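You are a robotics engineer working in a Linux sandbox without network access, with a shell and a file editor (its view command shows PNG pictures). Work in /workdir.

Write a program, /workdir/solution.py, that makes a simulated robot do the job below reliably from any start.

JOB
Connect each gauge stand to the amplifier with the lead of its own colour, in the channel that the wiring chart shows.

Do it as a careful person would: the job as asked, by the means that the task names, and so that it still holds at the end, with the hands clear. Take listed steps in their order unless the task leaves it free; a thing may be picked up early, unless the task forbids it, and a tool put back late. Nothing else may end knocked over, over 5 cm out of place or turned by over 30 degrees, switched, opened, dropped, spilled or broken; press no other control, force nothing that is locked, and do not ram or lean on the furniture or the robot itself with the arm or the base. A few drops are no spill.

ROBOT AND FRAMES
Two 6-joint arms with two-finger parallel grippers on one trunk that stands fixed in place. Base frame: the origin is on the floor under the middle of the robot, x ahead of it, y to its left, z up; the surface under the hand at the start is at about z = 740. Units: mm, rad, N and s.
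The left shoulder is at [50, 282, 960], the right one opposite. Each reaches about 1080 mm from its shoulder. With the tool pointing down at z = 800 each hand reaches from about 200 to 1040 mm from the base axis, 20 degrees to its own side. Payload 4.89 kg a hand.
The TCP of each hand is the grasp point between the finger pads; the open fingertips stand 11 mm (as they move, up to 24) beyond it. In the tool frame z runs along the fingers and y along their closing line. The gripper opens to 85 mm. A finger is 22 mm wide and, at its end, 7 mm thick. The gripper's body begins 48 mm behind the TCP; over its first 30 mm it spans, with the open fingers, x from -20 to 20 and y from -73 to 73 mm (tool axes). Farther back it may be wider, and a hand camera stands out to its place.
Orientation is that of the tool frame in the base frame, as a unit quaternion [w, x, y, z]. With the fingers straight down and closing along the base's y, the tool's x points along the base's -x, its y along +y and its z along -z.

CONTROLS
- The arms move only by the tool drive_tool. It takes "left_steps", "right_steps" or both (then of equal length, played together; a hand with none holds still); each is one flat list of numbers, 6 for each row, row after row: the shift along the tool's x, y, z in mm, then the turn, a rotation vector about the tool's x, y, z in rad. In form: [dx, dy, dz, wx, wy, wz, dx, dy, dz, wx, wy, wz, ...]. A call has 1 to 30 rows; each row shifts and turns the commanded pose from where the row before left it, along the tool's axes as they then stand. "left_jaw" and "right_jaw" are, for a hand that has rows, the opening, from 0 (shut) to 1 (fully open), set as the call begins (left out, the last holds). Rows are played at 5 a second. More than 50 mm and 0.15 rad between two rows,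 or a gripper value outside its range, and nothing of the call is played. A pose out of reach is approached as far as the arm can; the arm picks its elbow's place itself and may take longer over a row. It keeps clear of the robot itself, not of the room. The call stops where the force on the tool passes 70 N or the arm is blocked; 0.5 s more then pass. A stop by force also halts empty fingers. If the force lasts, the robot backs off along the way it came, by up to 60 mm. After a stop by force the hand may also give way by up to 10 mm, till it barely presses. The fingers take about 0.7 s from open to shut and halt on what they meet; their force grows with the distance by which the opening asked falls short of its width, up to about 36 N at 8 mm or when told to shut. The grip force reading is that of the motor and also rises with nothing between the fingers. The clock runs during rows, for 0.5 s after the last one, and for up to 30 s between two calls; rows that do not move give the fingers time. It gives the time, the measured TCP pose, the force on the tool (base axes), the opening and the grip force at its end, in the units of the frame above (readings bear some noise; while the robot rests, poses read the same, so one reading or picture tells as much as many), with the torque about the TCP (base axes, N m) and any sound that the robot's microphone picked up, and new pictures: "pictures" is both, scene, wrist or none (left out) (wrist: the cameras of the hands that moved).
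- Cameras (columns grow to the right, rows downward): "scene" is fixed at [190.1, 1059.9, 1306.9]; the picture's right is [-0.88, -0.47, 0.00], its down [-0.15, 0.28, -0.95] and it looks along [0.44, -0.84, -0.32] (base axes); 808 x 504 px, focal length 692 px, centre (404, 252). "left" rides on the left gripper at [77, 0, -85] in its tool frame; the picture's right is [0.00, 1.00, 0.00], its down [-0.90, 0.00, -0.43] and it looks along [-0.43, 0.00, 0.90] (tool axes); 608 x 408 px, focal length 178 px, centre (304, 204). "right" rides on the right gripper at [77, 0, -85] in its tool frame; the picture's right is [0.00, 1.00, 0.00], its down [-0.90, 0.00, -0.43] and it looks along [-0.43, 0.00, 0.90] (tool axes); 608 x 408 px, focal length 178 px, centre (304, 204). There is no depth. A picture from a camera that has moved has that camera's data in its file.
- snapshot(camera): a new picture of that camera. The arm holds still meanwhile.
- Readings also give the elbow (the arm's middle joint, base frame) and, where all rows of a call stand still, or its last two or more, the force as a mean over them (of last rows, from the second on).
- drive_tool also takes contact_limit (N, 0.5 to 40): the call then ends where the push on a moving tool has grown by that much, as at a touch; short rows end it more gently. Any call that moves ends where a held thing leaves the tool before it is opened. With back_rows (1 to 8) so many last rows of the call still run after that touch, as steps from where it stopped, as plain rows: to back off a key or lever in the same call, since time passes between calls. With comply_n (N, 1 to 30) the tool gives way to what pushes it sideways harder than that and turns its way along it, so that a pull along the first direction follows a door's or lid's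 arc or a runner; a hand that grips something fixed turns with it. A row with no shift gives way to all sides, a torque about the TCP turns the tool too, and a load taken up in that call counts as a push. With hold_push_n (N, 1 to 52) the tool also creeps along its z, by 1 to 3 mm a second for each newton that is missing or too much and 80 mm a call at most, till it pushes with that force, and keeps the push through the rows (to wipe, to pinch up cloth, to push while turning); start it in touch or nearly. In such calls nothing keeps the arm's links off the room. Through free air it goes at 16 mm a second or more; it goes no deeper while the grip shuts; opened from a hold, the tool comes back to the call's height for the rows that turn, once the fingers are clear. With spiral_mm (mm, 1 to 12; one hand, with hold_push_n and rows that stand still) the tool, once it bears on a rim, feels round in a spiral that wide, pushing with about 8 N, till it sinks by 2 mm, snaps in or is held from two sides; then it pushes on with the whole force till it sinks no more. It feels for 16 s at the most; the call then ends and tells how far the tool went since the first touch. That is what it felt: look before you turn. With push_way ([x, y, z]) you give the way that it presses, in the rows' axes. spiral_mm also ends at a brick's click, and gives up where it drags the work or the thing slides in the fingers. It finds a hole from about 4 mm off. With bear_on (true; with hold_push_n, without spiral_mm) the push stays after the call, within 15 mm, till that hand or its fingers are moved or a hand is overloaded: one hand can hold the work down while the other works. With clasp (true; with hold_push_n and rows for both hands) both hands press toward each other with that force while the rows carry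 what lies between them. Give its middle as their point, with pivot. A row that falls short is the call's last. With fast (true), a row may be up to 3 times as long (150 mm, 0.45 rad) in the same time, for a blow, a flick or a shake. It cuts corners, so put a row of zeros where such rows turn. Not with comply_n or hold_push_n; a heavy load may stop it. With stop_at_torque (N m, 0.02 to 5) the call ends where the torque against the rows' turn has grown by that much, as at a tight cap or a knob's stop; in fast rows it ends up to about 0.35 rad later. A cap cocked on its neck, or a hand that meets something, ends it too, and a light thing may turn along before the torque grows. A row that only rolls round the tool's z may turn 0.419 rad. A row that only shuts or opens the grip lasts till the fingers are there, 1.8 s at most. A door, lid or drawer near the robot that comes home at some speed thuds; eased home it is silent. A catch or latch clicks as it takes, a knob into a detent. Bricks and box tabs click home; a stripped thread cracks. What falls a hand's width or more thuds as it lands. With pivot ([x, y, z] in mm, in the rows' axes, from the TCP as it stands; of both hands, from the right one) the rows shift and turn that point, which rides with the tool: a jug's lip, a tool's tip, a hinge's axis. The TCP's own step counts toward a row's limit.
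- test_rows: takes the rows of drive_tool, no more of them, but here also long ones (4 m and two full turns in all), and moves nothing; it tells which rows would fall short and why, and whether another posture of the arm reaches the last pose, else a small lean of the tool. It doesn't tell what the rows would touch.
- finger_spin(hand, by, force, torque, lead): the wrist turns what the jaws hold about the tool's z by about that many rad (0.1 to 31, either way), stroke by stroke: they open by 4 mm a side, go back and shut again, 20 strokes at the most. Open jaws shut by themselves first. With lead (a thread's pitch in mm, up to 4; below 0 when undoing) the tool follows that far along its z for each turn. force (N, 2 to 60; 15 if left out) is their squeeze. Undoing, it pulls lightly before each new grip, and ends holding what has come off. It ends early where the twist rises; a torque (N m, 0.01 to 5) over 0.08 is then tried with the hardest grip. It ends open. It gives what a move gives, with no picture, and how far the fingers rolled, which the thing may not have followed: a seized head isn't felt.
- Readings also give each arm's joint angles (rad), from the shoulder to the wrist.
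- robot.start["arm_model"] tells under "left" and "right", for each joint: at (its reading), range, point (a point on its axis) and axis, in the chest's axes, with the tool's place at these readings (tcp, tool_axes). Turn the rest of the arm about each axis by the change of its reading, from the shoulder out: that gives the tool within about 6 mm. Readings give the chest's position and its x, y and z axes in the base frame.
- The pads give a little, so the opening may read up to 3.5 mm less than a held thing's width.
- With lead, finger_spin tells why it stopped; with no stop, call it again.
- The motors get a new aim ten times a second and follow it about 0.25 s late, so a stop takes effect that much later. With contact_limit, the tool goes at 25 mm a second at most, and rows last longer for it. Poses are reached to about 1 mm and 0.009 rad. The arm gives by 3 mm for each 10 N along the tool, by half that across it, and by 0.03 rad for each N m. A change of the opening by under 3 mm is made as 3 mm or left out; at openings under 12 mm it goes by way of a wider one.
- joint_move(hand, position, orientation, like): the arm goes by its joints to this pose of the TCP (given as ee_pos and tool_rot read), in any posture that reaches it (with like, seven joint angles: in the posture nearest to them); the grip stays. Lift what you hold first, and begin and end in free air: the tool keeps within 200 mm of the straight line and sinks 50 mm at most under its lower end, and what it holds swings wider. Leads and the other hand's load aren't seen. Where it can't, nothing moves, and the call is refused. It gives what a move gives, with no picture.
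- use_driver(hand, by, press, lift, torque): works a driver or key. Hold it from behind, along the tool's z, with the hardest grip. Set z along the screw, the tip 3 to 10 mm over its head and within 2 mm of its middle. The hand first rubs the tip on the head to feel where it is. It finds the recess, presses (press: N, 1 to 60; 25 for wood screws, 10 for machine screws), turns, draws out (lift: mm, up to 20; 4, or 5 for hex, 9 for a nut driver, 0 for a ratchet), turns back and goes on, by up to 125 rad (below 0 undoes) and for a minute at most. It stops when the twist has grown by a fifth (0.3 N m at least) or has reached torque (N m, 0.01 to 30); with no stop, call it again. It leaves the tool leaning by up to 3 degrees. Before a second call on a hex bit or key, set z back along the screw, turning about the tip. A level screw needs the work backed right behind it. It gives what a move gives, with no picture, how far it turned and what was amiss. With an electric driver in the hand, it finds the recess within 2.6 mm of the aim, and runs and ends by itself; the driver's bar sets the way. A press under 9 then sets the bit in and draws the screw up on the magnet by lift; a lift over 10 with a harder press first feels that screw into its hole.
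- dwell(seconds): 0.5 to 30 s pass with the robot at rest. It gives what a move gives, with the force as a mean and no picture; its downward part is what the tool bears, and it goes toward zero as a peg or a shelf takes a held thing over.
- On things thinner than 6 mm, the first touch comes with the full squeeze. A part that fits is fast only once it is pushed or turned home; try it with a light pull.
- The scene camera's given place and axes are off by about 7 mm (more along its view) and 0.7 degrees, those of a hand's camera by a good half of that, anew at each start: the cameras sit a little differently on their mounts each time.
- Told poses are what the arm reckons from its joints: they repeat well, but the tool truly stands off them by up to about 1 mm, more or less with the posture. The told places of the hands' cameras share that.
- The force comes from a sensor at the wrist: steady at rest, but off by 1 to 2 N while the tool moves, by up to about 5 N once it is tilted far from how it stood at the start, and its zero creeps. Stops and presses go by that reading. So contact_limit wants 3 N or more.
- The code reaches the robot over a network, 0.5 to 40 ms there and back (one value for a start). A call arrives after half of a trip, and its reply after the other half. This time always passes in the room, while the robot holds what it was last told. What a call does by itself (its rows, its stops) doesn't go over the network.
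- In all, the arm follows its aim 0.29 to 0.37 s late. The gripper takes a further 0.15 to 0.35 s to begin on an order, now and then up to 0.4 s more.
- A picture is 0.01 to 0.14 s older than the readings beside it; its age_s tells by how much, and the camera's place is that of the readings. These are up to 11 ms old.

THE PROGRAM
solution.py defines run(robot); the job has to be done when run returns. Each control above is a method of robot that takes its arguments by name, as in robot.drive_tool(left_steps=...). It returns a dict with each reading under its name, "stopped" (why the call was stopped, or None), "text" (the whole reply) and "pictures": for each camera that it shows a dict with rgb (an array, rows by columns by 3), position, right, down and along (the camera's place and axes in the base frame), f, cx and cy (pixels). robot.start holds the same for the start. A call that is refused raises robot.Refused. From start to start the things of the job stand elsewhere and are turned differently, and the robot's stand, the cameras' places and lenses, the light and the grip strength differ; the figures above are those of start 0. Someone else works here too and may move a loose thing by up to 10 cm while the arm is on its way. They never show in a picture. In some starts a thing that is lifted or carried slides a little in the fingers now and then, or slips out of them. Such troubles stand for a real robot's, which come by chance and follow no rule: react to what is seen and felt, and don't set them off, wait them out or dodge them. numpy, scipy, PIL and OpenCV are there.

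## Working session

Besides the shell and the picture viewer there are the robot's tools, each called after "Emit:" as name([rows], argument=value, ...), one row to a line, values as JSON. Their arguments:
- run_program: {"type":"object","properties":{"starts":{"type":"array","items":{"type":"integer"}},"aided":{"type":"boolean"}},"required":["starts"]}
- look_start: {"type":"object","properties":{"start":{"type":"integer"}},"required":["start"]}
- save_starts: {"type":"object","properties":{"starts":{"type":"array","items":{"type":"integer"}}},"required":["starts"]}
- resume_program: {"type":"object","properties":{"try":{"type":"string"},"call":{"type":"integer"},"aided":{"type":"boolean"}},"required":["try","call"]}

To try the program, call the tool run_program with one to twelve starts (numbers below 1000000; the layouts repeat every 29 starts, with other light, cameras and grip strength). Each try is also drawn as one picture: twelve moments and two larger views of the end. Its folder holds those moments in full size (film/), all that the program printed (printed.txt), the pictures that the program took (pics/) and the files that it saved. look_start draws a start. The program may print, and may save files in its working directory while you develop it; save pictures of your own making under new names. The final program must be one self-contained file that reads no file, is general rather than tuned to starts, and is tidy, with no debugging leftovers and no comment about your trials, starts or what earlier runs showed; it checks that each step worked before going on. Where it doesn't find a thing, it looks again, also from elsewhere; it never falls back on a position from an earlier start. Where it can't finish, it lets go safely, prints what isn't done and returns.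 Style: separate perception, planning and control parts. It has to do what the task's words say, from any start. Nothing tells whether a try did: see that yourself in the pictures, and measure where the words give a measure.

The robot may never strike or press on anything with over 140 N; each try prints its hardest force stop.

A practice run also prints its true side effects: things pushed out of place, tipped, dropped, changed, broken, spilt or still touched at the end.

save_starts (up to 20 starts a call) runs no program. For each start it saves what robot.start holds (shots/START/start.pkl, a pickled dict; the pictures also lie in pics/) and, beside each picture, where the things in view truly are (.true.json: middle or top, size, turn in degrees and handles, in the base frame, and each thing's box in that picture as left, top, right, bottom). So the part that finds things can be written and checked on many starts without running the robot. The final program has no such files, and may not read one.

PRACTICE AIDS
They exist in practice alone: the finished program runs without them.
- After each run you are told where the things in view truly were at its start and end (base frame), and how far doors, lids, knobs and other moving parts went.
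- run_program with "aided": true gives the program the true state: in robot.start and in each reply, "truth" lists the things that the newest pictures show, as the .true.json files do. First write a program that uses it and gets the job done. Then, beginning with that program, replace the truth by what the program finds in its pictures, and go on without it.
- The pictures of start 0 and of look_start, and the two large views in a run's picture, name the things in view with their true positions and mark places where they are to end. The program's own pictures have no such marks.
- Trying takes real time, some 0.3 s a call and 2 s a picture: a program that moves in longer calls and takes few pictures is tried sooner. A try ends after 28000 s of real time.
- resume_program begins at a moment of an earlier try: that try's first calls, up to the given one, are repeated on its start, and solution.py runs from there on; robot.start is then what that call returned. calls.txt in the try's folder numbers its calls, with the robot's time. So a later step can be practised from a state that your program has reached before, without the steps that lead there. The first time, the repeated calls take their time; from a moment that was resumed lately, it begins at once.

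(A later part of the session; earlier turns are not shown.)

```bash
cd /workdir/dev; ls; wc -l parts/*; cat build.sh; cat parts/p0_head.py
```

```text
ba0.py
build.sh
debug.py
e1.py
e2.py
e3.py
e4.py
e5.py
kin.py
m0.png
m1.png
mont.py
n.py
o1.py
o2.py
parts
sol.py
t1.py
t2.py
t3.py
t4.py
t5.py
t6.py
t7.py
truth.py
v.py
xlib.py
  209 parts/p0_head.py
  111 parts/p1_picture.py
  217 parts/p2_boxes.py
  102 parts/p3_chart.py
  160 parts/p4_plugs.py
  355 parts/p5_plan.py
  112 parts/p6_control.py
  344 parts/p7_job.py
 1610 total
#!/bin/bash
cd /workdir/dev; cat parts/p*.py > sol.py
[ "$1" = dbg ] && cat sol.py debug.py > ../solution.py
[ "$1" = final ] && cp sol.py ../solution.py
python3 -c "import sol"
"""Wire four gauge stands to the amplifier as the wiring chart shows.

The file has four parts: perception (pictures to places), planning (places to
grips and routes), control (guarded arm moves) and the job that joins them.
Lengths are in mm, angles in rad and forces in N, all in the base frame.
"""
import functools
import itertools
import math
from dataclasses import dataclass, field, replace

import cv2
import numpy as np
from scipy import ndimage, optimize, spatial
from scipy.spatial.transform import Rotation

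# ----------------------------------------------------------------------------
# Dimensions and geometry
# ----------------------------------------------------------------------------

rad = math.radians
UP = np.array([0.0, 0.0, 1.0])
SIDES = {"left": 1, "right": -1}
HUES = {"red": 2, "yellow": 48, "green": 122, "blue": 213}
AMPLIFIER = "amplifier"

BENCH = 740.0
SOCKET_HEIGHT = 45.0
CHANNEL_OFFSETS = (75.0, 25.0, -25.0, -75.0)    # channels 1 to 4, to the left
BOX_DEPTH = 110.0
BARREL_RADIUS, BARREL_HALF = 7.0, 17.5
PIN_RADIUS, PIN_TIP = 3.0, 45.5                 # along a plug, from its barrel's middle
BOOT_END = -27.5
HOME_DEPTH = PIN_TIP - BARREL_HALF
CORD_RADIUS = 2.3
CAMERA_PLACE = np.array([77.0, 0.0, -85.0])     # tool frame


def heading(yaw):
    return np.array([math.cos(yaw), math.sin(yaw), 0.0])


def level_axes(yaw):
    """Columns: ahead, left and up for something that is turned by yaw."""
    return np.column_stack([heading(yaw), heading(yaw + math.pi / 2), UP])


def wrap(angle):
    return (angle + math.pi) % (2 * math.pi) - math.pi


def turn_matrix(vector):
    return Rotation.from_rotvec(vector).as_matrix()


def turn_vector(matrix):
    return Rotation.from_matrix(matrix).as_rotvec()


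def tool_axes(yaw, tilt):
    """Fingers point down, swung forward by tilt toward yaw; the camera trails."""
    z = math.sin(tilt) * heading(yaw) - math.cos(tilt) * UP
    x = -math.cos(tilt) * heading(yaw) - math.sin(tilt) * UP
    return np.column_stack([x, heading(yaw + math.pi / 2), z])


def lattice(*axes):
    return np.array(list(itertools.product(*axes)), float)


def fingertip(opening):
    """How far the fingertips stand beyond the TCP."""
    return 24.0 - 0.92 * (57.15 - math.sqrt(57.15 ** 2 - (opening / 2 - 4.9) ** 2))


@functools.lru_cache(maxsize=None)
def gripper_balls(opening):
    """The hand with its camera as balls: rows of x, y, z, radius (tool frame)."""
    tip, inner = fingertip(opening), opening / 2
    joint = np.array([inner + 25.0, tip - 49.0])
    knuckle = np.array([56.0 + 0.08 * opening, -64.0 - 0.27 * opening])
    half = [(x, inner + 3.5, tip - back, 3.5) for x in (-7.5, 0, 7.5) for back in (3.5, 10)]
    half += [(x, inner + 7.0, tip - back, 7.0) for x in (-5, 5) for back in (18, 27, 36)]
    half += [(x, inner + 15.0, tip - 42.0, 7.0) for x in (-6, 6)]
    for share in np.linspace(0, 1, 5):
        half += [(x, *(joint + share * (knuckle - joint)), 8.0) for x in (-6, 6)]
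        half += [(x, inner + 8.0 + share * (5.0 - inner), tip - 46.0 - 50.0 * share, 8.0)
                 for x in (-12, 12)]
    half += [(0, 22.0, -72.0, 23.0), (0, 42.0, -84.0, 14.0)]
    balls = half + [(x, -y, z, r) for x, y, z, r in half]
    balls += [(0, 0, z, 42.0) for z in range(-110, -280, -28)]
    balls += [(88.0, 0, -100.0, 32.0), (55.0, 0, -115.0, 20.0)]
    return np.array(balls, float)


@dataclass
class Pose:
    position: np.ndarray
    axes: np.ndarray

    def moved(self, shift):
        return Pose(self.position + shift, self.axes)

    def to_base(self, points):
        return self.position + np.asarray(points) @ self.axes.T

    def to_tool(self, points):
        return (np.asarray(points) - self.position) @ self.axes

    @property
    def angles(self):
        """Yaw, tilt and sideways lean."""
        return Rotation.from_matrix(self.axes @ tool_axes(0, 0)).as_euler("ZYX") * [1, -1, 1]

    def toward(self, other, share):
        """A pose in between; the wrist turns by way of straight ahead."""
        angles = self.angles + share * (other.angles - self.angles)
        axes = Rotation.from_euler("ZYX", angles * [1, -1, 1]).as_matrix() @ tool_axes(0, 0)
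        return Pose(self.position + share * (other.position - self.position), axes)

    def gap(self, other):
        """Distance and angle to another pose."""
        return (np.linalg.norm(other.position - self.position),
                np.linalg.norm(other.angles - self.angles))


def subdivide(poses, step, turn):
    """The poses after the first, with more between them: step mm and turn rad apart at most."""
    fine = []
    for start, end in zip(poses, poses[1:]):
        distance, angle = start.gap(end)
        count = max(1, math.ceil(distance / step), math.ceil(angle / turn))
        fine += [start.toward(end, (k + 1) / count) for k in range(count)]
    return fine


@dataclass
class Box:
    """A gauge stand (named by its colour) or the amplifier.

    x, y is the middle of its front face; yaw is the way that a plug goes in.
    """
    name: str
    x: float
    y: float
    yaw: float

    @property
    def half_width(self):
        return 105.0 if self.name == AMPLIFIER else 40.0

    @property
    def offsets(self):
        return CHANNEL_OFFSETS if self.name == AMPLIFIER else (0.0,)

    def place(self, points):
        """From (into the box, to the left, above the bench) to the base frame."""
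        return np.array([self.x, self.y, BENCH]) + np.asarray(points) @ level_axes(self.yaw).T

    def local(self, points):
        return (np.asarray(points) - [self.x, self.y, BENCH]) @ level_axes(self.yaw)

    def socket(self, index=0):
        return self.place([0.0, self.offsets[index], SOCKET_HEIGHT])

    def blocks(self):
        """Its solid parts, each as lowest and highest corner in its own frame."""
        body = ((0, -self.half_width, 0), (BOX_DEPTH, self.half_width, 72))
        return [body] if self.name == AMPLIFIER else [body, ((26, -38, 70), (BOX_DEPTH, 24, 192))]


@dataclass
class Plug:
    """A plug: the middle of its barrel and the way that its pin points."""
    colour: str
    centre: np.ndarray
    axis: np.ndarray
    score: float = 0.0

    @property
    def yaw(self):
        return math.atan2(self.axis[1], self.axis[0])

    def along(self, distance):
        return self.centre + np.multiply.outer(distance, self.axis)

    def balls(self):
        """The plug as balls: rows of x, y, z, radius."""
        places, radii = np.array([(-24, 4), (-12, 7), (-6, 7), (0, 7), (6, 7), (12, 7),
                                  (24, 3), (33, 3), (42.5, 3)]).T
        return np.column_stack([self.along(places), radii])

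    def in_tool(self, tool):
        return replace(self, centre=tool.to_tool(self.centre), axis=self.axis @ tool.axes)

    def in_base(self, tool):
        return replace(self, centre=tool.to_base(self.centre), axis=tool.axes @ self.axis)


def lying_plug(colour, x, y, yaw, score=0.0):
    return Plug(colour, np.array([x, y, BENCH + BARREL_RADIUS]), heading(yaw), score)


def entering_plug(colour, box, index, depth):
    """A plug in line with a socket, with its pin's tip depth mm inside."""
    axis = heading(box.yaw)
    return Plug(colour, box.socket(index) + (depth - PIN_TIP) * axis, axis)
```

```bash
cd /workdir/dev; cat parts/p5_plan.py
```

```text
# ----------------------------------------------------------------------------
# Planning: reach, room, grips and the next move
# ----------------------------------------------------------------------------

TILTS = (rad(20), rad(28), rad(13), rad(35))
LONGEST_SPAN = 400.0        # between the two plugs of a lead, with the cord still slack
HOVER = 55.0                # above a grip, where the hand takes its close look
RELEASE_OPENING = 26.0
RELAY_COST = 120.0
FIRST_END = -60.0
BRACE_RISE = 60.0


class Reach:
    """What one arm reaches without stretching out straight or leaving its posture."""

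    def __init__(self, model, chest, chest_axes):
        frame = Pose(np.array(chest, float), np.array(chest_axes, float).T)
        self.rest = np.array(model["at"])
        self.limits = np.array(model["range"], float)
        self.limits[3, 0] = 0.4
        self.limits[6] *= 0.96
        self.points = frame.to_base(model["point"])
        self.axes = np.array(model["axis"]) @ frame.axes.T
        self.tool = Pose(frame.to_base(model["tcp"]), frame.axes @ np.array(model["tool_axes"]).T)

    def _forward(self, joints):
        turn, shift, points, axes = np.eye(3), np.zeros(3), [], []
        steps = turn_matrix(self.axes * (joints - self.rest)[:, None])
        for point, axis, step in zip(self.points, self.axes, steps):
            points.append(turn @ point + shift)
            axes.append(turn @ axis)
            shift, turn = turn @ (point - step @ point) + shift, turn @ step
        return Pose(turn @ self.tool.position + shift, turn @ self.tool.axes), np.array(points), np.array(axes)

    def links(self, pose):
        """The forearm and wrist as balls when the hand is at a pose; None if it is out of reach."""
        joints = self.rest.copy()
        joints[6] += pose.angles[0]
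        for _ in range(14):
            tool, points, axes = self._forward(joints)
            miss = np.r_[(pose.position - tool.position) / 300, turn_vector(pose.axes @ tool.axes.T)]
            if np.abs(miss).max() < 3e-3:
                chain = [*points[3:6], points[6] + 100 * axes[6]]
                centres = np.vstack([np.linspace(a, b, n) for a, b, n in zip(chain, chain[1:], (10, 4, 4))])
                return np.column_stack([centres, np.full(len(centres), 52.0)])
            slopes = np.vstack([np.cross(axes, tool.position - points).T / 300, axes.T])
            change = slopes.T @ np.linalg.solve(slopes @ slopes.T + 1e-3 * np.eye(6), miss)
            joints = np.clip(joints + change * min(1, 0.5 / np.abs(change).max()), *self.limits.T)
        return None

    def covers(self, pose):
        return self.links(pose) is not None


@dataclass(frozen=True)
class Grip:
    """How the fingers take a lying plug.

    skew turns them against the plug, which falls in line as they shut; along is
    the place on the plug, from its barrel's middle toward the pin; slack is how
    much wider than needed they open.
    """
    tilt: float
    skew: float = 0.0
    along: float = 0.0
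    slack: float = 15.0

    @property
    def turn(self):
        """How far the plug swings as the fingers shut."""
        return wrap(2 * self.skew) / 2

    @property
    def thickness(self):
        return 2 * (PIN_RADIUS if self.along > BARREL_HALF else
                    CORD_RADIUS if self.along < BOOT_END else BARREL_RADIUS)

    @property
    def can_insert(self):
        return -8 <= self.along <= 2 and abs(self.skew) < rad(36)

    @property
    def opening(self):
        return round(self.thickness / math.cos(self.turn) + 21 * abs(math.tan(self.turn)) + self.slack)

    def pose(self, plug):
        """The fingertips end just above the bench and short of the barrel's front."""
        axes = tool_axes(plug.yaw + self.skew, self.tilt)
        ahead = heading(plug.yaw + self.skew)
        front, rear = np.array([(-11, 0, 24), (11, 0, 24)]) @ axes.T
        return Pose(plug.along(self.along) + (11.5 - front @ ahead) * ahead
                    + (0.7 - BARREL_RADIUS - rear[2]) * UP, axes)

    def held(self, plug):
        """The plug as it lies once the fingers have shut."""
        axis = heading(plug.yaw + self.turn)
        return replace(plug, centre=plug.along(self.along) - self.along * axis, axis=axis)

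    def shut(self):
        """The same grip once the plug has fallen in line."""
        return replace(self, skew=self.skew - self.turn, slack=Grip.slack)

    def footprint(self, plug):
        """Points of the bench that the fingertips sweep as they shut."""
        sideways = np.arange(5.0, self.opening / 2 + 9, 2)
        points = lattice(np.arange(-13, 11, 2), np.r_[sideways, -sideways], [0])
        points = plug.along(self.along) + points @ level_axes(plug.yaw + self.skew).T
        return points[np.abs((points - plug.centre) @ heading(plug.yaw + math.pi / 2)) > 8]


def grips_by_preference():
    """Every grip that is worth trying, each with its cost, the plainest first."""
    grips = []
    for (rank, tilt), back, turn, along, slack in itertools.product(
            enumerate(TILTS), (0, math.pi), (0, 15, -15, 25, -25, 34, -34, 46, -46),
            (0, -6, 7, 33, 38, -42, -60), (15, 8)):
        cost = 6 * rank + 1.5 * abs(turn) + 1.1 * abs(along) + 4 * back + 2 * (15 - slack)
        grips.append((cost, Grip(tilt, wrap(back + rad(turn)), along, slack)))
    return sorted(grips, key=lambda entry: entry[0])


def hand_balls(pose, opening, held=None):
    """A hand at a pose as balls, with a held plug (given in the tool frame) if there is one."""
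    balls = gripper_balls(opening)
    if held is not None:
        balls = np.vstack([balls, held.balls()])
    return np.column_stack([pose.to_base(balls[:, :3]), balls[:, 3]])


def ball_gap(some, others):
    return (spatial.distance.cdist(some[:, :3], others[:, :3]) - some[:, 3:] - others[:, 3]).min()


@dataclass
class Move:
    """Take a plug, then either put it in its socket or lay it at a better spot."""
    plug: Plug
    hand: str
    grip: Grip
    socket: tuple
    cost: float
    spot: Plug = None


@dataclass
class Scene:
    """What is known of the bench. A socket is (box name, index)."""
    boxes: dict = field(default_factory=dict)
    wanted: dict = field(default_factory=dict)      # socket to lead colour
    done: set = field(default_factory=set)
    loose: list = field(default_factory=list)
    bench: BenchView = None

    def entering(self, socket, depth):
        return entering_plug(self.wanted[socket], self.boxes[socket[0]], socket[1], depth)

    def seated(self):
        return [self.entering(socket, HOME_DEPTH) for socket in self.done]

    def free_sockets(self, colour):
        return [socket for socket, own in self.wanted.items() if own == colour and socket not in self.done]


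class Obstacles:
    """The boxes and plugs of a scene, but for the one plug that is being handled."""

    def __init__(self, scene, handled=None):
        blocks = [(box, block) for box in scene.boxes.values() for block in box.blocks()]
        self.origins = np.array([box.place([0, 0, 0]) for box, _ in blocks])[:, None]
        self.axes = np.array([level_axes(box.yaw) for box, _ in blocks])
        self.low, self.high = np.array([block for _, block in blocks]).transpose(1, 0, 2)[:, :, None]
        self.plugs = [plug.balls() for plug in scene.seated() + scene.loose if plug is not handled]

    def room(self, balls):
        """The least gap between some balls and any obstacle."""
        local = (balls[:, :3] - self.origins) @ self.axes
        gap = (np.linalg.norm(local - np.clip(local, self.low, self.high), axis=2) - balls[:, 3]).min()
        return min(gap, ball_gap(balls, np.vstack(self.plugs))) if self.plugs else gap

    def route(self, start, goal, opening, held=None):
        """Poses from start to goal: straight if there is room, else higher or farther out."""
        ends = min(self.room(hand_balls(pose, opening, held)) for pose in (start, goal))
        best = (-np.inf, None)
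        for lift, back in sorted(itertools.product((0, 30, 80, 160), (0, 30, 70)), key=sum):
            top = min(start.position[2], goal.position[2]) + lift
            vias = [pose.moved([-back, 0, max(0, top - pose.position[2])]) for pose in (start, goal)]
            poses = [start, *vias, goal] if lift or back else [start, goal]
            room = min(self.room(hand_balls(pose, opening, held)) for pose in subdivide(poses, 15, 0.12))
            if room >= min(14, ends - 1):
                return poses[1:]
            best = max(best, (room, poses[1:]), key=lambda entry: entry[0])
        return best[1]


class Planner:
    """Chooses grips, spots and the order of the work."""

    def __init__(self, scene, reach):
        self.scene, self.reach = scene, reach
        self.grips = grips_by_preference()
        self.failures = []      # moves that came to nothing
        self.at_work = None     # the hand that is already over the plug
        self.cord_limit = 0     # how many points under the fingertips may have cord on them

    def picks(self, plug, obstacles, usable=lambda grip: True):
        """The grips that have room at a plug and trap no cord, with their costs, the plainest first."""
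        failed = {replace(move.grip, slack=0) for move in self.failures if move.plug.colour == plug.colour
                  and np.linalg.norm(move.plug.centre - plug.centre) < 8}
        for cost, grip in self.grips:
            if not usable(grip) or replace(grip, slack=0) in failed or abs(wrap(plug.yaw + grip.skew)) > rad(150):
                continue
            balls = hand_balls(grip.pose(plug), grip.opening)
            if (all(obstacles.room(balls + [0, 0, lift, 0]) > 1.5 for lift in (0, HOVER / 2, HOVER))
                    and ball_gap(balls, plug.balls()) > 2.5
                    and (not grip.turn or obstacles.room(grip.held(plug).balls()) > 0)
                    and self.scene.bench.cords_over(grip.footprint(plug)).sum() <= self.cord_limit):
                yield cost, grip

    def hands_for(self, *poses):
        """The hands that reach all these poses: first the one at work, else the nearer one."""
        side = sum(pose.position[1] - 300 * pose.axes[1, 2] for pose in poses)
        return (hand for hand in sorted(SIDES, key=lambda hand: (hand != self.at_work, -SIDES[hand] * side))
                if all(self.reach[hand].covers(pose) for pose in poses))

    def inserters(self, socket):
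        """The hands and tilts with which a socket can be reached."""
        home, fixed = self.scene.entering(socket, HOME_DEPTH), Obstacles(replace(self.scene, loose=[]))
        poses = {tilt: Grip(tilt).pose(home) for tilt in TILTS}
        return [(hand, tilt) for tilt, pose in poses.items() if fixed.room(hand_balls(pose, RELEASE_OPENING)) > 1
                for hand in self.hands_for(pose)]

    def direct(self, plug, socket, obstacles):
        """The best move that takes a plug straight to its socket, or None."""
        inserters, home = self.inserters(socket), self.scene.entering(socket, HOME_DEPTH)
        for cost, grip in itertools.islice(self.picks(plug, obstacles, lambda grip: grip.can_insert), 30):
            pick = grip.pose(plug)
            for hand in self.hands_for(pick, pick.moved(HOVER * UP), grip.shut().pose(home)):
                if (hand, grip.tilt) in inserters:
                    return Move(plug, hand, grip, socket, cost)
        return None

    def spot_for(self, move, obstacles):
        """A bare place that the move's hand reaches and from which the plug can go to its socket."""
        plug, bench, grip = move.plug, self.scene.bench, move.grip.shut()
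        places = lattice(np.arange(520, 900, 12), np.arange(-480, 481, 20), plug.yaw + rad(30) * np.arange(-6, 6))
        places = places[(np.abs(wrap(places[:, 2])) < rad(115)) & (np.abs(wrap(places[:, 2] + grip.skew)) < rad(150))]
        costs = (np.linalg.norm(places[:, :2] - plug.centre[:2], axis=1)
                 + 0.4 * np.linalg.norm(places[:, :2] - self.scene.entering(move.socket, 0).centre[:2], axis=1)
                 + 80 * np.abs(wrap(places[:, 2] - plug.yaw)))
        for other in self.scene.seated():
            if other.colour == plug.colour:
                span = np.linalg.norm(places[:, :2] - other.centre[:2], axis=1)
                costs += 20 * np.clip(span - LONGEST_SPAN, 0, None)
        ahead, left, _ = np.vstack([lattice(range(-24, 25, 4), range(-28, 29, 4), [0]),
                                    lattice(range(-48, 53, 4), (-8, -4, 0, 4, 8), [0])]).T
        cos, sin = np.cos(places[:, 2:]), np.sin(places[:, 2:])
        points = np.stack([places[:, :1] + cos * ahead - sin * left,
                           places[:, 1:2] + sin * ahead + cos * left], axis=-1)
        costs += 6 * (~bench.bare()[bench.cells(points)]).sum(axis=1)
        inserters = self.inserters(move.socket)
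        for index in np.argsort(costs)[:1500]:
            spot = lying_plug(plug.colour, *places[index])
            # The cord may swing the plug part of the way back once it is let go.
            swung = lying_plug(plug.colour, *places[index, :2], spot.yaw + 0.6 * wrap(plug.yaw - spot.yaw))
            pose = grip.pose(spot)
            if (all(obstacles.room(hand_balls(Grip(TILTS[0]).pose(lying), 29)) > 10 for lying in (spot, swung))
                    and obstacles.room(np.vstack([hand_balls(pose, grip.opening), spot.balls()])) > 6
                    and self.reach[move.hand].covers(pose.moved(HOVER * UP))
                    and any(self.reach[hand].covers(Grip(tilt).pose(swung).moved([15, -20 * SIDES[hand], HOVER]))
                            for hand, tilt in inserters)):
                return spot
        return None

    def relay(self, plug, socket, obstacles):
        """A move that only brings a plug to a better spot, or None."""
        tried = set()
        for cost, grip in itertools.islice(self.picks(plug, obstacles), 30):
            pick = grip.pose(plug)
            for hand in self.hands_for(pick, pick.moved(HOVER * UP)):
                kind = (hand, abs(grip.skew) > math.pi / 2)
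                if kind not in tried:
                    tried.add(kind)
                    move = Move(plug, hand, grip, socket, cost + RELAY_COST)
                    move.spot = self.spot_for(move, obstacles)
                    if move.spot is not None:
                        return move
        return None

    def hindrance(self, plug, socket):
        """How much harder other plugs are to take once this socket is filled."""
        home = self.scene.entering(socket, HOME_DEPTH)
        overhang = np.column_stack([home.along(np.arange(-60, 16, 12.0)), np.full(7, 10.0)])
        total = 0.0
        for other in self.scene.loose:
            if other.colour != plug.colour and np.linalg.norm(other.centre - home.centre) < 150:
                options = list(itertools.islice(self.picks(other, Obstacles(self.scene, other)), 8))
                left = [cost for cost, grip in options
                        if ball_gap(hand_balls(grip.pose(other), grip.opening), overhang) > 0]
                total += left[0] - options[0][0] if left else 200
        return total

    def urgency(self, plug, socket):
        """Low for what should go first.

        A lead that is begun is finished before another is disturbed. Plugged cords hang
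        over what lies near the boxes, so that goes first.
        """
        depth = -self.scene.boxes[AMPLIFIER].local(plug.centre)[0]
        begun = len(self.scene.free_sockets(plug.colour)) == 1
        return 2.5 * depth - 600 * begun + FIRST_END * (socket[0] == AMPLIFIER and not begun)

    def move_for(self, plug, socket, hand):
        """The best move for one plug, with this hand if it will do."""
        self.at_work = hand
        obstacles = Obstacles(self.scene, plug)
        return self.direct(plug, socket, obstacles) or self.relay(plug, socket, obstacles)

    def next_move(self, cord_limit):
        self.at_work, self.cord_limit = None, cord_limit
        pairs = [(self.urgency(plug, socket), plug, socket)
                 for plug in self.scene.loose for socket in self.scene.free_sockets(plug.colour)]
        best = (np.inf, None)
        for urgency, plug, socket in sorted(pairs, key=lambda pair: pair[0]):
            if urgency >= best[0]:
                break
            obstacles = Obstacles(self.scene, plug)
            move = self.direct(plug, socket, obstacles)
            if move is not None:
                move.cost += self.hindrance(plug, socket)
            elif urgency + RELAY_COST < best[0]:
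                move = self.relay(plug, socket, obstacles)
            if move is not None and urgency + move.cost < best[0]:
                best = (urgency + move.cost, move)
        return best[1]

    def brace(self, socket, hand, other, pose):
        """Where a shut hand can press on the amplifier while the other, at a pose, pushes a plug in."""
        box, obstacles = self.scene.boxes[socket[0]], Obstacles(self.scene)
        arm = self.reach[other].links(pose)
        if arm is None:
            return None
        arm, best = np.vstack([arm, hand_balls(pose, 14)]), (12.0, None)
        for ahead, left, yaw, tilt in itertools.product((45, 85), (0, 0.5), (15, 40, 65, 90), (5, 20, 35)):
            axes = tool_axes(rad(-SIDES[hand] * yaw), rad(tilt))
            brace = Pose(box.place([ahead, left * box.offsets[socket[1]], 72]) - axes @ [11, 0, 24], axes)
            links = self.reach[hand].links(brace.moved(BRACE_RISE * UP))
            if links is not None and all(obstacles.room(np.vstack([links, hand_balls(brace, 0)]) + [0, 0, lift, 0]) > 8
                                         for lift in (12, 50)):
                gap = min(ball_gap(np.vstack([links - [0, 0, BRACE_RISE, 0], hand_balls(brace, 0)])
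                                   + [0, 0, lift, 0], arm) for lift in (0, BRACE_RISE))
                best = max(best, (min(gap, 60 + 10 * left), brace), key=lambda entry: entry[0])
        return best[1]
```

```bash
cd /workdir/dev; cat parts/p6_control.py parts/p7_job.py
```

```text
# ----------------------------------------------------------------------------
# Control: the arms
# ----------------------------------------------------------------------------

FULL_OPENING = 85.0
ROWS_PER_CALL = 30
ARM_STIFFNESS = 3.0     # N for each mm


class Trouble(Exception):
    """A step did not work out."""


class Arms:
    """Drives the hands along poses and keeps track of where each is aimed."""

    def __init__(self, robot):
        self.robot = robot
        self.readings = dict(robot.start)
        self.aims = {hand: self.pose(hand) for hand in SIDES}
        self.mounts = {hand: np.zeros(6) for hand in SIDES}
        self.snapped = False

    def pose(self, hand):
        w, x, y, z = self.readings[f"{hand}_tool_rot"]
        return Pose(np.array(self.readings[f"{hand}_ee_pos"], float), Rotation.from_quat([x, y, z, w]).as_matrix())

    def force(self, hand):
        return np.array(self.readings[f"{hand}_force"], float)

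    def opening(self, hand):
        return self.readings[f"{hand}_grip_width"]

    def look(self, hand):
        data = self.robot.snapshot(camera=hand)["pictures"][hand]
        return Picture(data, hand, self.pose(hand), self.opening(hand), self.mounts[hand])

    def play(self, paths, opening=None, **options):
        """One call, with a row for each pose of each hand's path; gives why it stopped early."""
        for hand, path in paths.items():
            rows = [np.r_[before.to_tool(pose.position), turn_vector(before.axes.T @ pose.axes)]
                    for before, pose in zip([self.aims[hand], *path], path)]
            options[f"{hand}_steps"] = np.round(rows, 6).ravel().tolist()
            if opening is not None:
                options[f"{hand}_jaw"] = opening / FULL_OPENING
        reply = self.robot.drive_tool(**options)
        self.readings.update(reply)
        self.snapped |= "snap" in str(reply.get("heard"))
        for hand, path in paths.items():
            self.aims[hand] = self._aim_after(hand, path, reply["stopped"])
        return reply["stopped"]

    def _aim_after(self, hand, path, stopped):
        if not stopped:
            return path[-1]
        pose = self.pose(hand)
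        if "row's line" not in stopped:
            return pose
        return min(subdivide([self.aims[hand], *path], 0.4, 0.01),
                   key=lambda aim: np.dot(pose.gap(aim), (1, 100)))

    def follow(self, routes, step=40.0, opening=None, **options):
        """Drive hands together through their poses, pausing at each; gives why they stopped early."""
        paths = {}
        for hand, poses in routes.items():
            legs = zip([self.aims[hand], *poses], poses)
            paths[hand] = [pose for leg in legs for pose in subdivide(leg, step, 0.13) + [leg[1]]]
        count = max(map(len, paths.values()))
        for first in range(0, count, ROWS_PER_CALL):
            rows = range(first, min(first + ROWS_PER_CALL, count))
            part = {hand: [path[min(row, len(path) - 1)] for row in rows] for hand, path in paths.items()}
            stopped = self.play(part, opening, **options)
            if stopped:
                return stopped
        return None

    def travel(self, routes, **options):
        """Follow routes through free air, and make sure that the hands arrive."""
        for _ in range(3):
            stopped = self.follow(routes, **options)
            if stopped:
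                raise Trouble(f"the way was blocked ({stopped})")
            gaps = {hand: self.pose(hand).gap(poses[-1]) for hand, poses in routes.items()}
            routes = {hand: routes[hand][-1:] for hand, (distance, angle) in gaps.items()
                      if distance > 1.6 or angle > 0.016}
            if not routes:
                return
            self.aims.update({hand: self.pose(hand) for hand in routes})
        if any(gaps[hand][0] > 6 for hand in routes):
            raise Trouble("a hand did not reach its place")

    def set_opening(self, hand, opening):
        self.play({hand: [self.aims[hand]]}, opening)

    def shift(self, hand, shift, step=40.0, **options):
        return self.follow({hand: [self.aims[hand].moved(shift)]}, step, **options)

    def centre(self, hand, point, goal):
        """Bring a point of the tool frame onto a goal, as closely as the joints allow."""
        for _ in range(3):
            miss = goal - self.pose(hand).to_base(point)
            if np.linalg.norm(miss) < 0.7:
                return
            self.shift(hand, miss * (1 if np.linalg.norm(miss) > 2 else 0.7))

    def bear_down(self, hand, force):
        """Press straight down, and keep pressing till this hand is moved again."""
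        aim = self.aims[hand]
        self.play({hand: [aim] * 8}, hold_push_n=force, bear_on=True, push_way=(-UP @ aim.axes).tolist())
        self.aims[hand] = self.pose(hand).moved(-force / ARM_STIFFNESS * UP)


# ----------------------------------------------------------------------------
# The job
# ----------------------------------------------------------------------------

# Views are given for the left hand, and mirrored for the right one.
# First looks: TCP x, y, z, yaw and tilt (degrees).
FIRST_VIEWS = ((640, 200, 990, 0, 40), (600, 330, 1000, 10, 35), (600, 130, 1020, -10, 30))
# Socket looks: the spot looked at (left of the amplifier), yaw, distance, elevation, tilt.
SOCKET_VIEWS = ((260, 0, 230, 25, 48), (290, 35, 300, 45, 25), (130, -10, 300, 60, 5), (80, -50, 270, 30, 42))
# Chart and bench looks: TCP ahead of the front faces, left of the amplifier, z, yaw, tilt.
CHART_VIEWS = ((-40, 140, 1060, -15, 78), (60, 130, 1090, -25, 82), (-100, 170, 1050, -20, 75))
BENCH_VIEWS = ((-60, 170, 985, 0, -10), (-110, 300, 970, 0, -10), (-30, 110, 1000, 0, -18))
PARKING = (500, 450, 1000, 0, 0)

CARRY_LIMIT = 9.0
PUSH_LIMIT = 48.0
BRACE_FORCE = 32.0
CARRY_HEIGHT = 90.0
POKES = ((0, 0), (0, -2.2), (0, 2.2), (0, -4.2), (0, 4.2), (2, 0), (-2, 0))   # to the left and up
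MOST_MOVES = 40


def mirrored(hand, x, y, z, yaw, tilt, origin=(0.0, 0.0)):
    side = SIDES[hand]
    return Pose(np.array([origin[0] + x, origin[1] + side * y, z]), tool_axes(rad(side * yaw), rad(tilt)))


def other_hand(hand):
    return "left" if hand == "right" else "right"


def viewpoint(target, yaw, distance, elevation, tilt):
    """The hand's pose that has its camera at this distance and bearing from a target."""
    axes = tool_axes(yaw, tilt)
    eye = target - distance * (math.cos(elevation) * heading(yaw) - math.sin(elevation) * UP)
    return Pose(eye - axes @ CAMERA_PLACE, axes)


def holding(held, plug):
    """The hand's pose that puts a held plug (tool frame), pin ahead, at a level plug's place."""
    axes = tool_axes(plug.yaw, math.atan2(held.axis[2], -held.axis[0]))
    return Pose(plug.centre - axes @ held.centre, axes)


class Job:
    """Looks, chooses a move, makes it and checks it, till every socket has its plug."""

    def __init__(self, robot):
        self.arms, self.scene = Arms(robot), Scene()
        start = robot.start
        self.planner = Planner(self.scene, {
            hand: Reach(start["arm_model"][hand], start["chest position"], start["chest axes"]) for hand in SIDES})
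        self.surveyed = False

    # Looking

    def go(self, goals, opening=FULL_OPENING, plug=None):
        """Bring empty hands to poses, round whatever is known to be in the way."""
        routes = {hand: [goal] for hand, goal in goals.items()}
        if self.scene.boxes:
            obstacles = Obstacles(self.scene, plug)
            routes = {hand: obstacles.route(self.arms.aims[hand], goal, round(opening)) for hand, goal in goals.items()}
        self.arms.travel(routes, opening=opening)

    def look_from(self, pose_of):
        self.go({hand: pose_of(hand) for hand in SIDES})
        return [self.arms.look(hand) for hand in SIDES]

    @property
    def origin(self):
        """The foremost front face's x and the amplifier's y."""
        return min(box.x for box in self.scene.boxes.values()), self.scene.boxes[AMPLIFIER].y

    def survey(self):
        """Find the stands and the amplifier, and settle the cameras' mounts on their sockets."""
        names, boxes, pictures = [AMPLIFIER, *HUES], {}, []
        for view in FIRST_VIEWS:
            pictures += self.look_from(lambda hand: mirrored(hand, *view))
            boxes.update(find_boxes(pictures[-2:], [name for name in names if name not in boxes]))
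            if len(boxes) == len(names):
                break
        else:
            raise Trouble("not found: " + ", ".join(name for name in names if name not in boxes))
        self.scene.boxes = boxes
        x, y = self.origin
        for left, yaw, distance, elevation, tilt in SOCKET_VIEWS:
            pictures += self.look_from(lambda hand: viewpoint(
                np.array([x, y + SIDES[hand] * left, BENCH + SOCKET_HEIGHT]),
                rad(SIDES[hand] * yaw), distance, rad(elevation), rad(tilt)))
        calibrate(pictures, boxes, self.arms.mounts, self.scene.done)
        for colour in HUES:
            boxes[colour].yaw = stand_yaw(pictures, boxes[colour])
        self.surveyed = True

    def read_wiring(self):
        readings = []
        for view in CHART_VIEWS:
            readings += filter(None, map(read_chart, self.look_from(lambda hand: mirrored(hand, *view, self.origin))))
            wiring = wiring_from(readings)
            if wiring:
                for colour, channel in wiring.items():
                    self.scene.wanted[colour, 0] = self.scene.wanted[AMPLIFIER, channel] = colour
                return
        raise Trouble("the wiring chart could not be read")

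    def choose_move(self):
        """Look over the bench, from more places if need be, and choose what to do next."""
        scene = self.scene
        scene.bench = BenchView(scene.boxes, scene.seated())
        for view in BENCH_VIEWS:
            for picture in self.look_from(lambda hand: mirrored(hand, *view, self.origin)):
                scene.bench.add(picture)
            scene.loose = [plug for colour in HUES if scene.free_sockets(colour)
                           for plug in scene.bench.plugs(colour)[:len(scene.free_sockets(colour))]]
            scene.bench.mark_cords(scene.loose)
            move = self.planner.next_move(3) or self.planner.next_move(25)
            if move is not None:
                return move
        raise Trouble("no plug that can be taken was found")

    # Handling a plug

    def approach(self, move):
        """Hover over the plug and look closely; gives the move as it stands after that look."""
        scene = self.scene
        for _ in range(3):
            self.go({other_hand(move.hand): mirrored(other_hand(move.hand), *PARKING)})
            self.go({move.hand: move.grip.pose(move.plug).moved(HOVER * UP)}, move.grip.opening, move.plug)
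            picture = self.arms.look(move.hand)
            scene.bench.add(picture)
            pattern = plug_pattern(picture, move.plug.colour, scene.bench.shown[-1])
            plug = fit_lying_plug(picture, move.plug.colour, pattern, move.plug.centre, 6)
            if plug.score < 0.55 or np.linalg.norm(plug.centre - move.plug.centre) > 12:
                raise Trouble(f"the {plug.colour} plug is not where it was")
            scene.loose = [plug if other is move.plug else other for other in scene.loose]
            scene.bench.mark_cords(scene.loose)
            again = self.planner.move_for(plug, move.socket, move.hand)
            if again is None:
                raise Trouble(f"no room to take the {plug.colour} plug")
            distance, angle = again.grip.pose(plug).gap(move.grip.pose(move.plug))
            same, move = again.hand == move.hand and distance < 25 and angle < 0.7, again
            if same:
                return move
        raise Trouble("no grip was settled on")

    def pick(self, move):
        """Take the plug; gives it in the tool frame."""
        arms, hand, grip = self.arms, move.hand, move.grip
        pose = grip.pose(move.plug)
        self.go({hand: pose.moved(HOVER * UP)}, grip.opening, move.plug)
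        arms.travel({hand: [pose.moved(19 * UP)]}, step=20)
        arms.follow({hand: [pose]}, step=3, contact_limit=5)
        if arms.pose(hand).position[2] > pose.position[2] + 2:
            raise Trouble("something lies under the fingers")
        arms.set_opening(hand, 0)
        if not -3.5 < arms.opening(hand) - grip.thickness < (1.5 if move.spot is None or not grip.turn else 10):
            raise Trouble(f"the fingers shut to {arms.opening(hand):.1f} mm, not on the plug alone")
        held = grip.held(move.plug).in_tool(arms.pose(hand))
        held.centre[1] = held.axis[1] = 0
        held.axis /= np.linalg.norm(held.axis)
        if move.spot is None:
            picture = arms.look(hand)
            slide, clearness = boot_slide(picture, held.in_base(picture.tool), 12)
            if clearness > 0.3:
                held.centre = held.along(slide)
        return held

    def carry(self, move, poses):
        stopped = self.arms.follow({move.hand: poses}, step=30, contact_limit=CARRY_LIMIT)
        if self.arms.opening(move.hand) < move.grip.thickness / 2:
            raise Trouble(f"the {move.plug.colour} plug slipped out")
        if stopped:
            raise Trouble(f"the {move.plug.colour} lead caught on something")
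        self.arms.travel({move.hand: poses[-1:]}) if self.arms.pose(move.hand).gap(poses[-1])[0] > 1.6 else None

    def carry_to(self, move, held, goal):
        """Lift the plug over the other leads, carry it across and come down on a pose."""
        start = self.arms.aims[move.hand]
        height = BENCH + 20 + (CARRY_HEIGHT if start.gap(goal)[0] > 120 else HOVER)
        start, above = (pose.moved(max(0, height - pose.position[2]) * UP) for pose in (start, goal))
        across = Obstacles(self.scene, move.plug).route(start, above, round(move.grip.thickness), held)
        self.carry(move, [start, *across, goal])

    def lay_down(self, move, held, spot):
        arms, pose = self.arms, move.grip.shut().pose(spot)
        self.carry_to(move, held, pose.moved(12 * UP))
        arms.follow({move.hand: [pose]}, step=3, contact_limit=4)
        self.release(move.hand)

    def release(self, hand):
        self.arms.set_opening(hand, max(RELEASE_OPENING, self.arms.opening(hand)))
        self.arms.shift(hand, HOVER * UP, step=15)

    def line_up(self, move, held):
        """Hold the pin before the socket, and check in a picture that both are where they should be."""
        scene = self.scene
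        box, index = scene.boxes[move.socket[0]], move.socket[1]
        self.carry_to(move, held, holding(held, scene.entering(move.socket, -22)).moved(-4 * UP))
        picture = self.arms.look(move.hand)
        slide, clearness = boot_slide(picture, held.in_base(picture.tool), 12)
        if clearness < 0.2 or abs(slide) > 3.5:
            raise Trouble(f"the {held.colour} plug has slid in the fingers")
        offset = socket_offset(picture, box, index)
        if offset is None:
            self.surveyed = False
            raise Trouble(f"no socket where that of the {box.name} box should be")
        box.x, box.y, _ = box.place([0, offset[0], 0])

    def depth(self, move, held):
        """How far the pin's tip is inside the box."""
        return self.scene.boxes[move.socket[0]].local(self.arms.pose(move.hand).to_base(held.along(PIN_TIP)))[0]

    def find_mouth(self, move, held):
        """Poke lightly at the socket and round it till the pin goes in."""
        arms, hand, entry = self.arms, move.hand, self.scene.entering(move.socket, -6)
        for left, up in POKES:
            aside = level_axes(entry.yaw) @ [0, left, up]
            arms.travel({hand: [holding(held, entry).moved(aside)]}, step=8)
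            arms.centre(hand, held.along(PIN_TIP), entry.along(PIN_TIP) + aside)
            arms.shift(hand, 15 * entry.axis, step=2, contact_limit=6)
            if self.depth(move, held) > 5:
                return
            arms.shift(hand, -5 * entry.axis)
        raise Trouble(f"the {held.colour} pin did not find its socket")

    def push(self, move, held, limit, overrun):
        """Push the plug on till it snaps, the force passes a limit or it is too far; then ease off."""
        arms, hand, way = self.arms, move.hand, self.scene.entering(move.socket, 0).axis
        rest, force = arms.force(hand) @ way, 0.0
        while not arms.snapped and force < limit and self.depth(move, held) < HOME_DEPTH + overrun:
            left = HOME_DEPTH - self.depth(move, held)
            arms.shift(hand, np.clip(min(0.7 * left, (limit - force) / ARM_STIFFNESS + 1), 1.5, 7) * way, step=2.5)
            force = rest - arms.force(hand) @ way
        arms.shift(hand, -force / ARM_STIFFNESS * way)

    def brace(self, move):
        """Hold the amplifier down with the free hand, if there is room for it."""
        arms, hand = self.arms, other_hand(move.hand)
        pose = self.planner.brace(move.socket, hand, move.hand, arms.aims[move.hand])
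        if pose is not None:
            self.go({hand: pose.moved(BRACE_RISE * UP)}, opening=0)
            arms.travel({hand: [pose.moved(10 * UP)]}, step=15)
            if arms.follow({hand: [pose.moved(-8 * UP)]}, step=3, contact_limit=6):
                arms.bear_down(hand, BRACE_FORCE)
        return pose

    def push_home(self, move, held):
        arms, (name, index) = self.arms, move.socket
        arms.snapped, braced = False, None
        if name == AMPLIFIER:
            self.push(move, held, 19 - abs(CHANNEL_OFFSETS[index]) / 13, 3)
            braced = None if arms.snapped else self.brace(move)
        if not arms.snapped:
            self.push(move, held, PUSH_LIMIT, 10)
        if braced:
            idle = other_hand(move.hand)
            arms.travel({idle: [braced.moved(BRACE_RISE * UP)]}, step=15)
            self.go({idle: mirrored(idle, *PARKING)}, opening=0)
        self.release(move.hand)
        self.scene.done.add(move.socket)
        if not arms.snapped:
            self.surveyed = False
            raise Trouble(f"the {held.colour} plug did not snap home")

    def make(self, move):
        held = self.pick(move)
        try:
            if move.spot is None:
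                self.line_up(move, held)
                self.find_mouth(move, held)
            else:
                self.lay_down(move, held, move.spot)
        except Trouble:
            self.put_aside(move, held)
            raise
        if move.spot is None:
            self.push_home(move, held)

    def put_aside(self, move, held):
        """After a failure, lay a plug that is still held back on the bench."""
        arms, hand = self.arms, move.hand
        if arms.opening(hand) < move.grip.thickness / 2:
            return
        if move.spot is None and self.depth(move, held) > -15:
            arms.shift(hand, -20 * held.in_base(arms.pose(hand)).axis, step=5)
        now = held.in_base(arms.pose(hand))
        spot = self.planner.spot_for(replace(move, plug=now), Obstacles(self.scene, move.plug))
        self.lay_down(move, held, spot or move.plug)

    def free_hands(self):
        """Open the fingers of a hand that is down by the work, and raise it."""
        for hand in SIDES:
            if self.arms.pose(hand).position[2] < BENCH + 75:
                self.release(hand)

    # The whole

    def missing(self):
        return [socket for socket in self.scene.wanted if socket not in self.scene.done]

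    def step(self):
        if not self.surveyed:
            self.survey()
        if not self.scene.wanted:
            self.read_wiring()
        move = self.choose_move()
        try:
            move = self.approach(move)
            self.make(move)
        except Trouble:
            self.planner.failures.append(move)
            raise

    def work(self):
        troubles = 0
        for _ in range(MOST_MOVES):
            try:
                self.step()
                troubles = 0
            except Trouble as trouble:
                print(f"Trying again: {trouble}.")
                troubles += 1
                self.free_hands()
            if troubles >= 6 or (self.scene.wanted and not self.missing()):
                break
        self.go({hand: mirrored(hand, *PARKING) for hand in SIDES})

    def report(self):
        if not self.scene.wanted:
            print("Not done: no lead is connected.")
        for name, index in self.missing():
            place = f"channel {index + 1}" if name == AMPLIFIER else f"the {name} stand"
            print(f"Not done: the {self.scene.wanted[name, index]} lead is not in {place}.")
        if self.scene.wanted and not self.missing():
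            print("All four stands are connected.")


def run(robot):
    job = Job(robot)
    try:
        job.work()
    except (Trouble, robot.Refused) as trouble:
        print(f"Stopped: {trouble}.")
    job.report()
```

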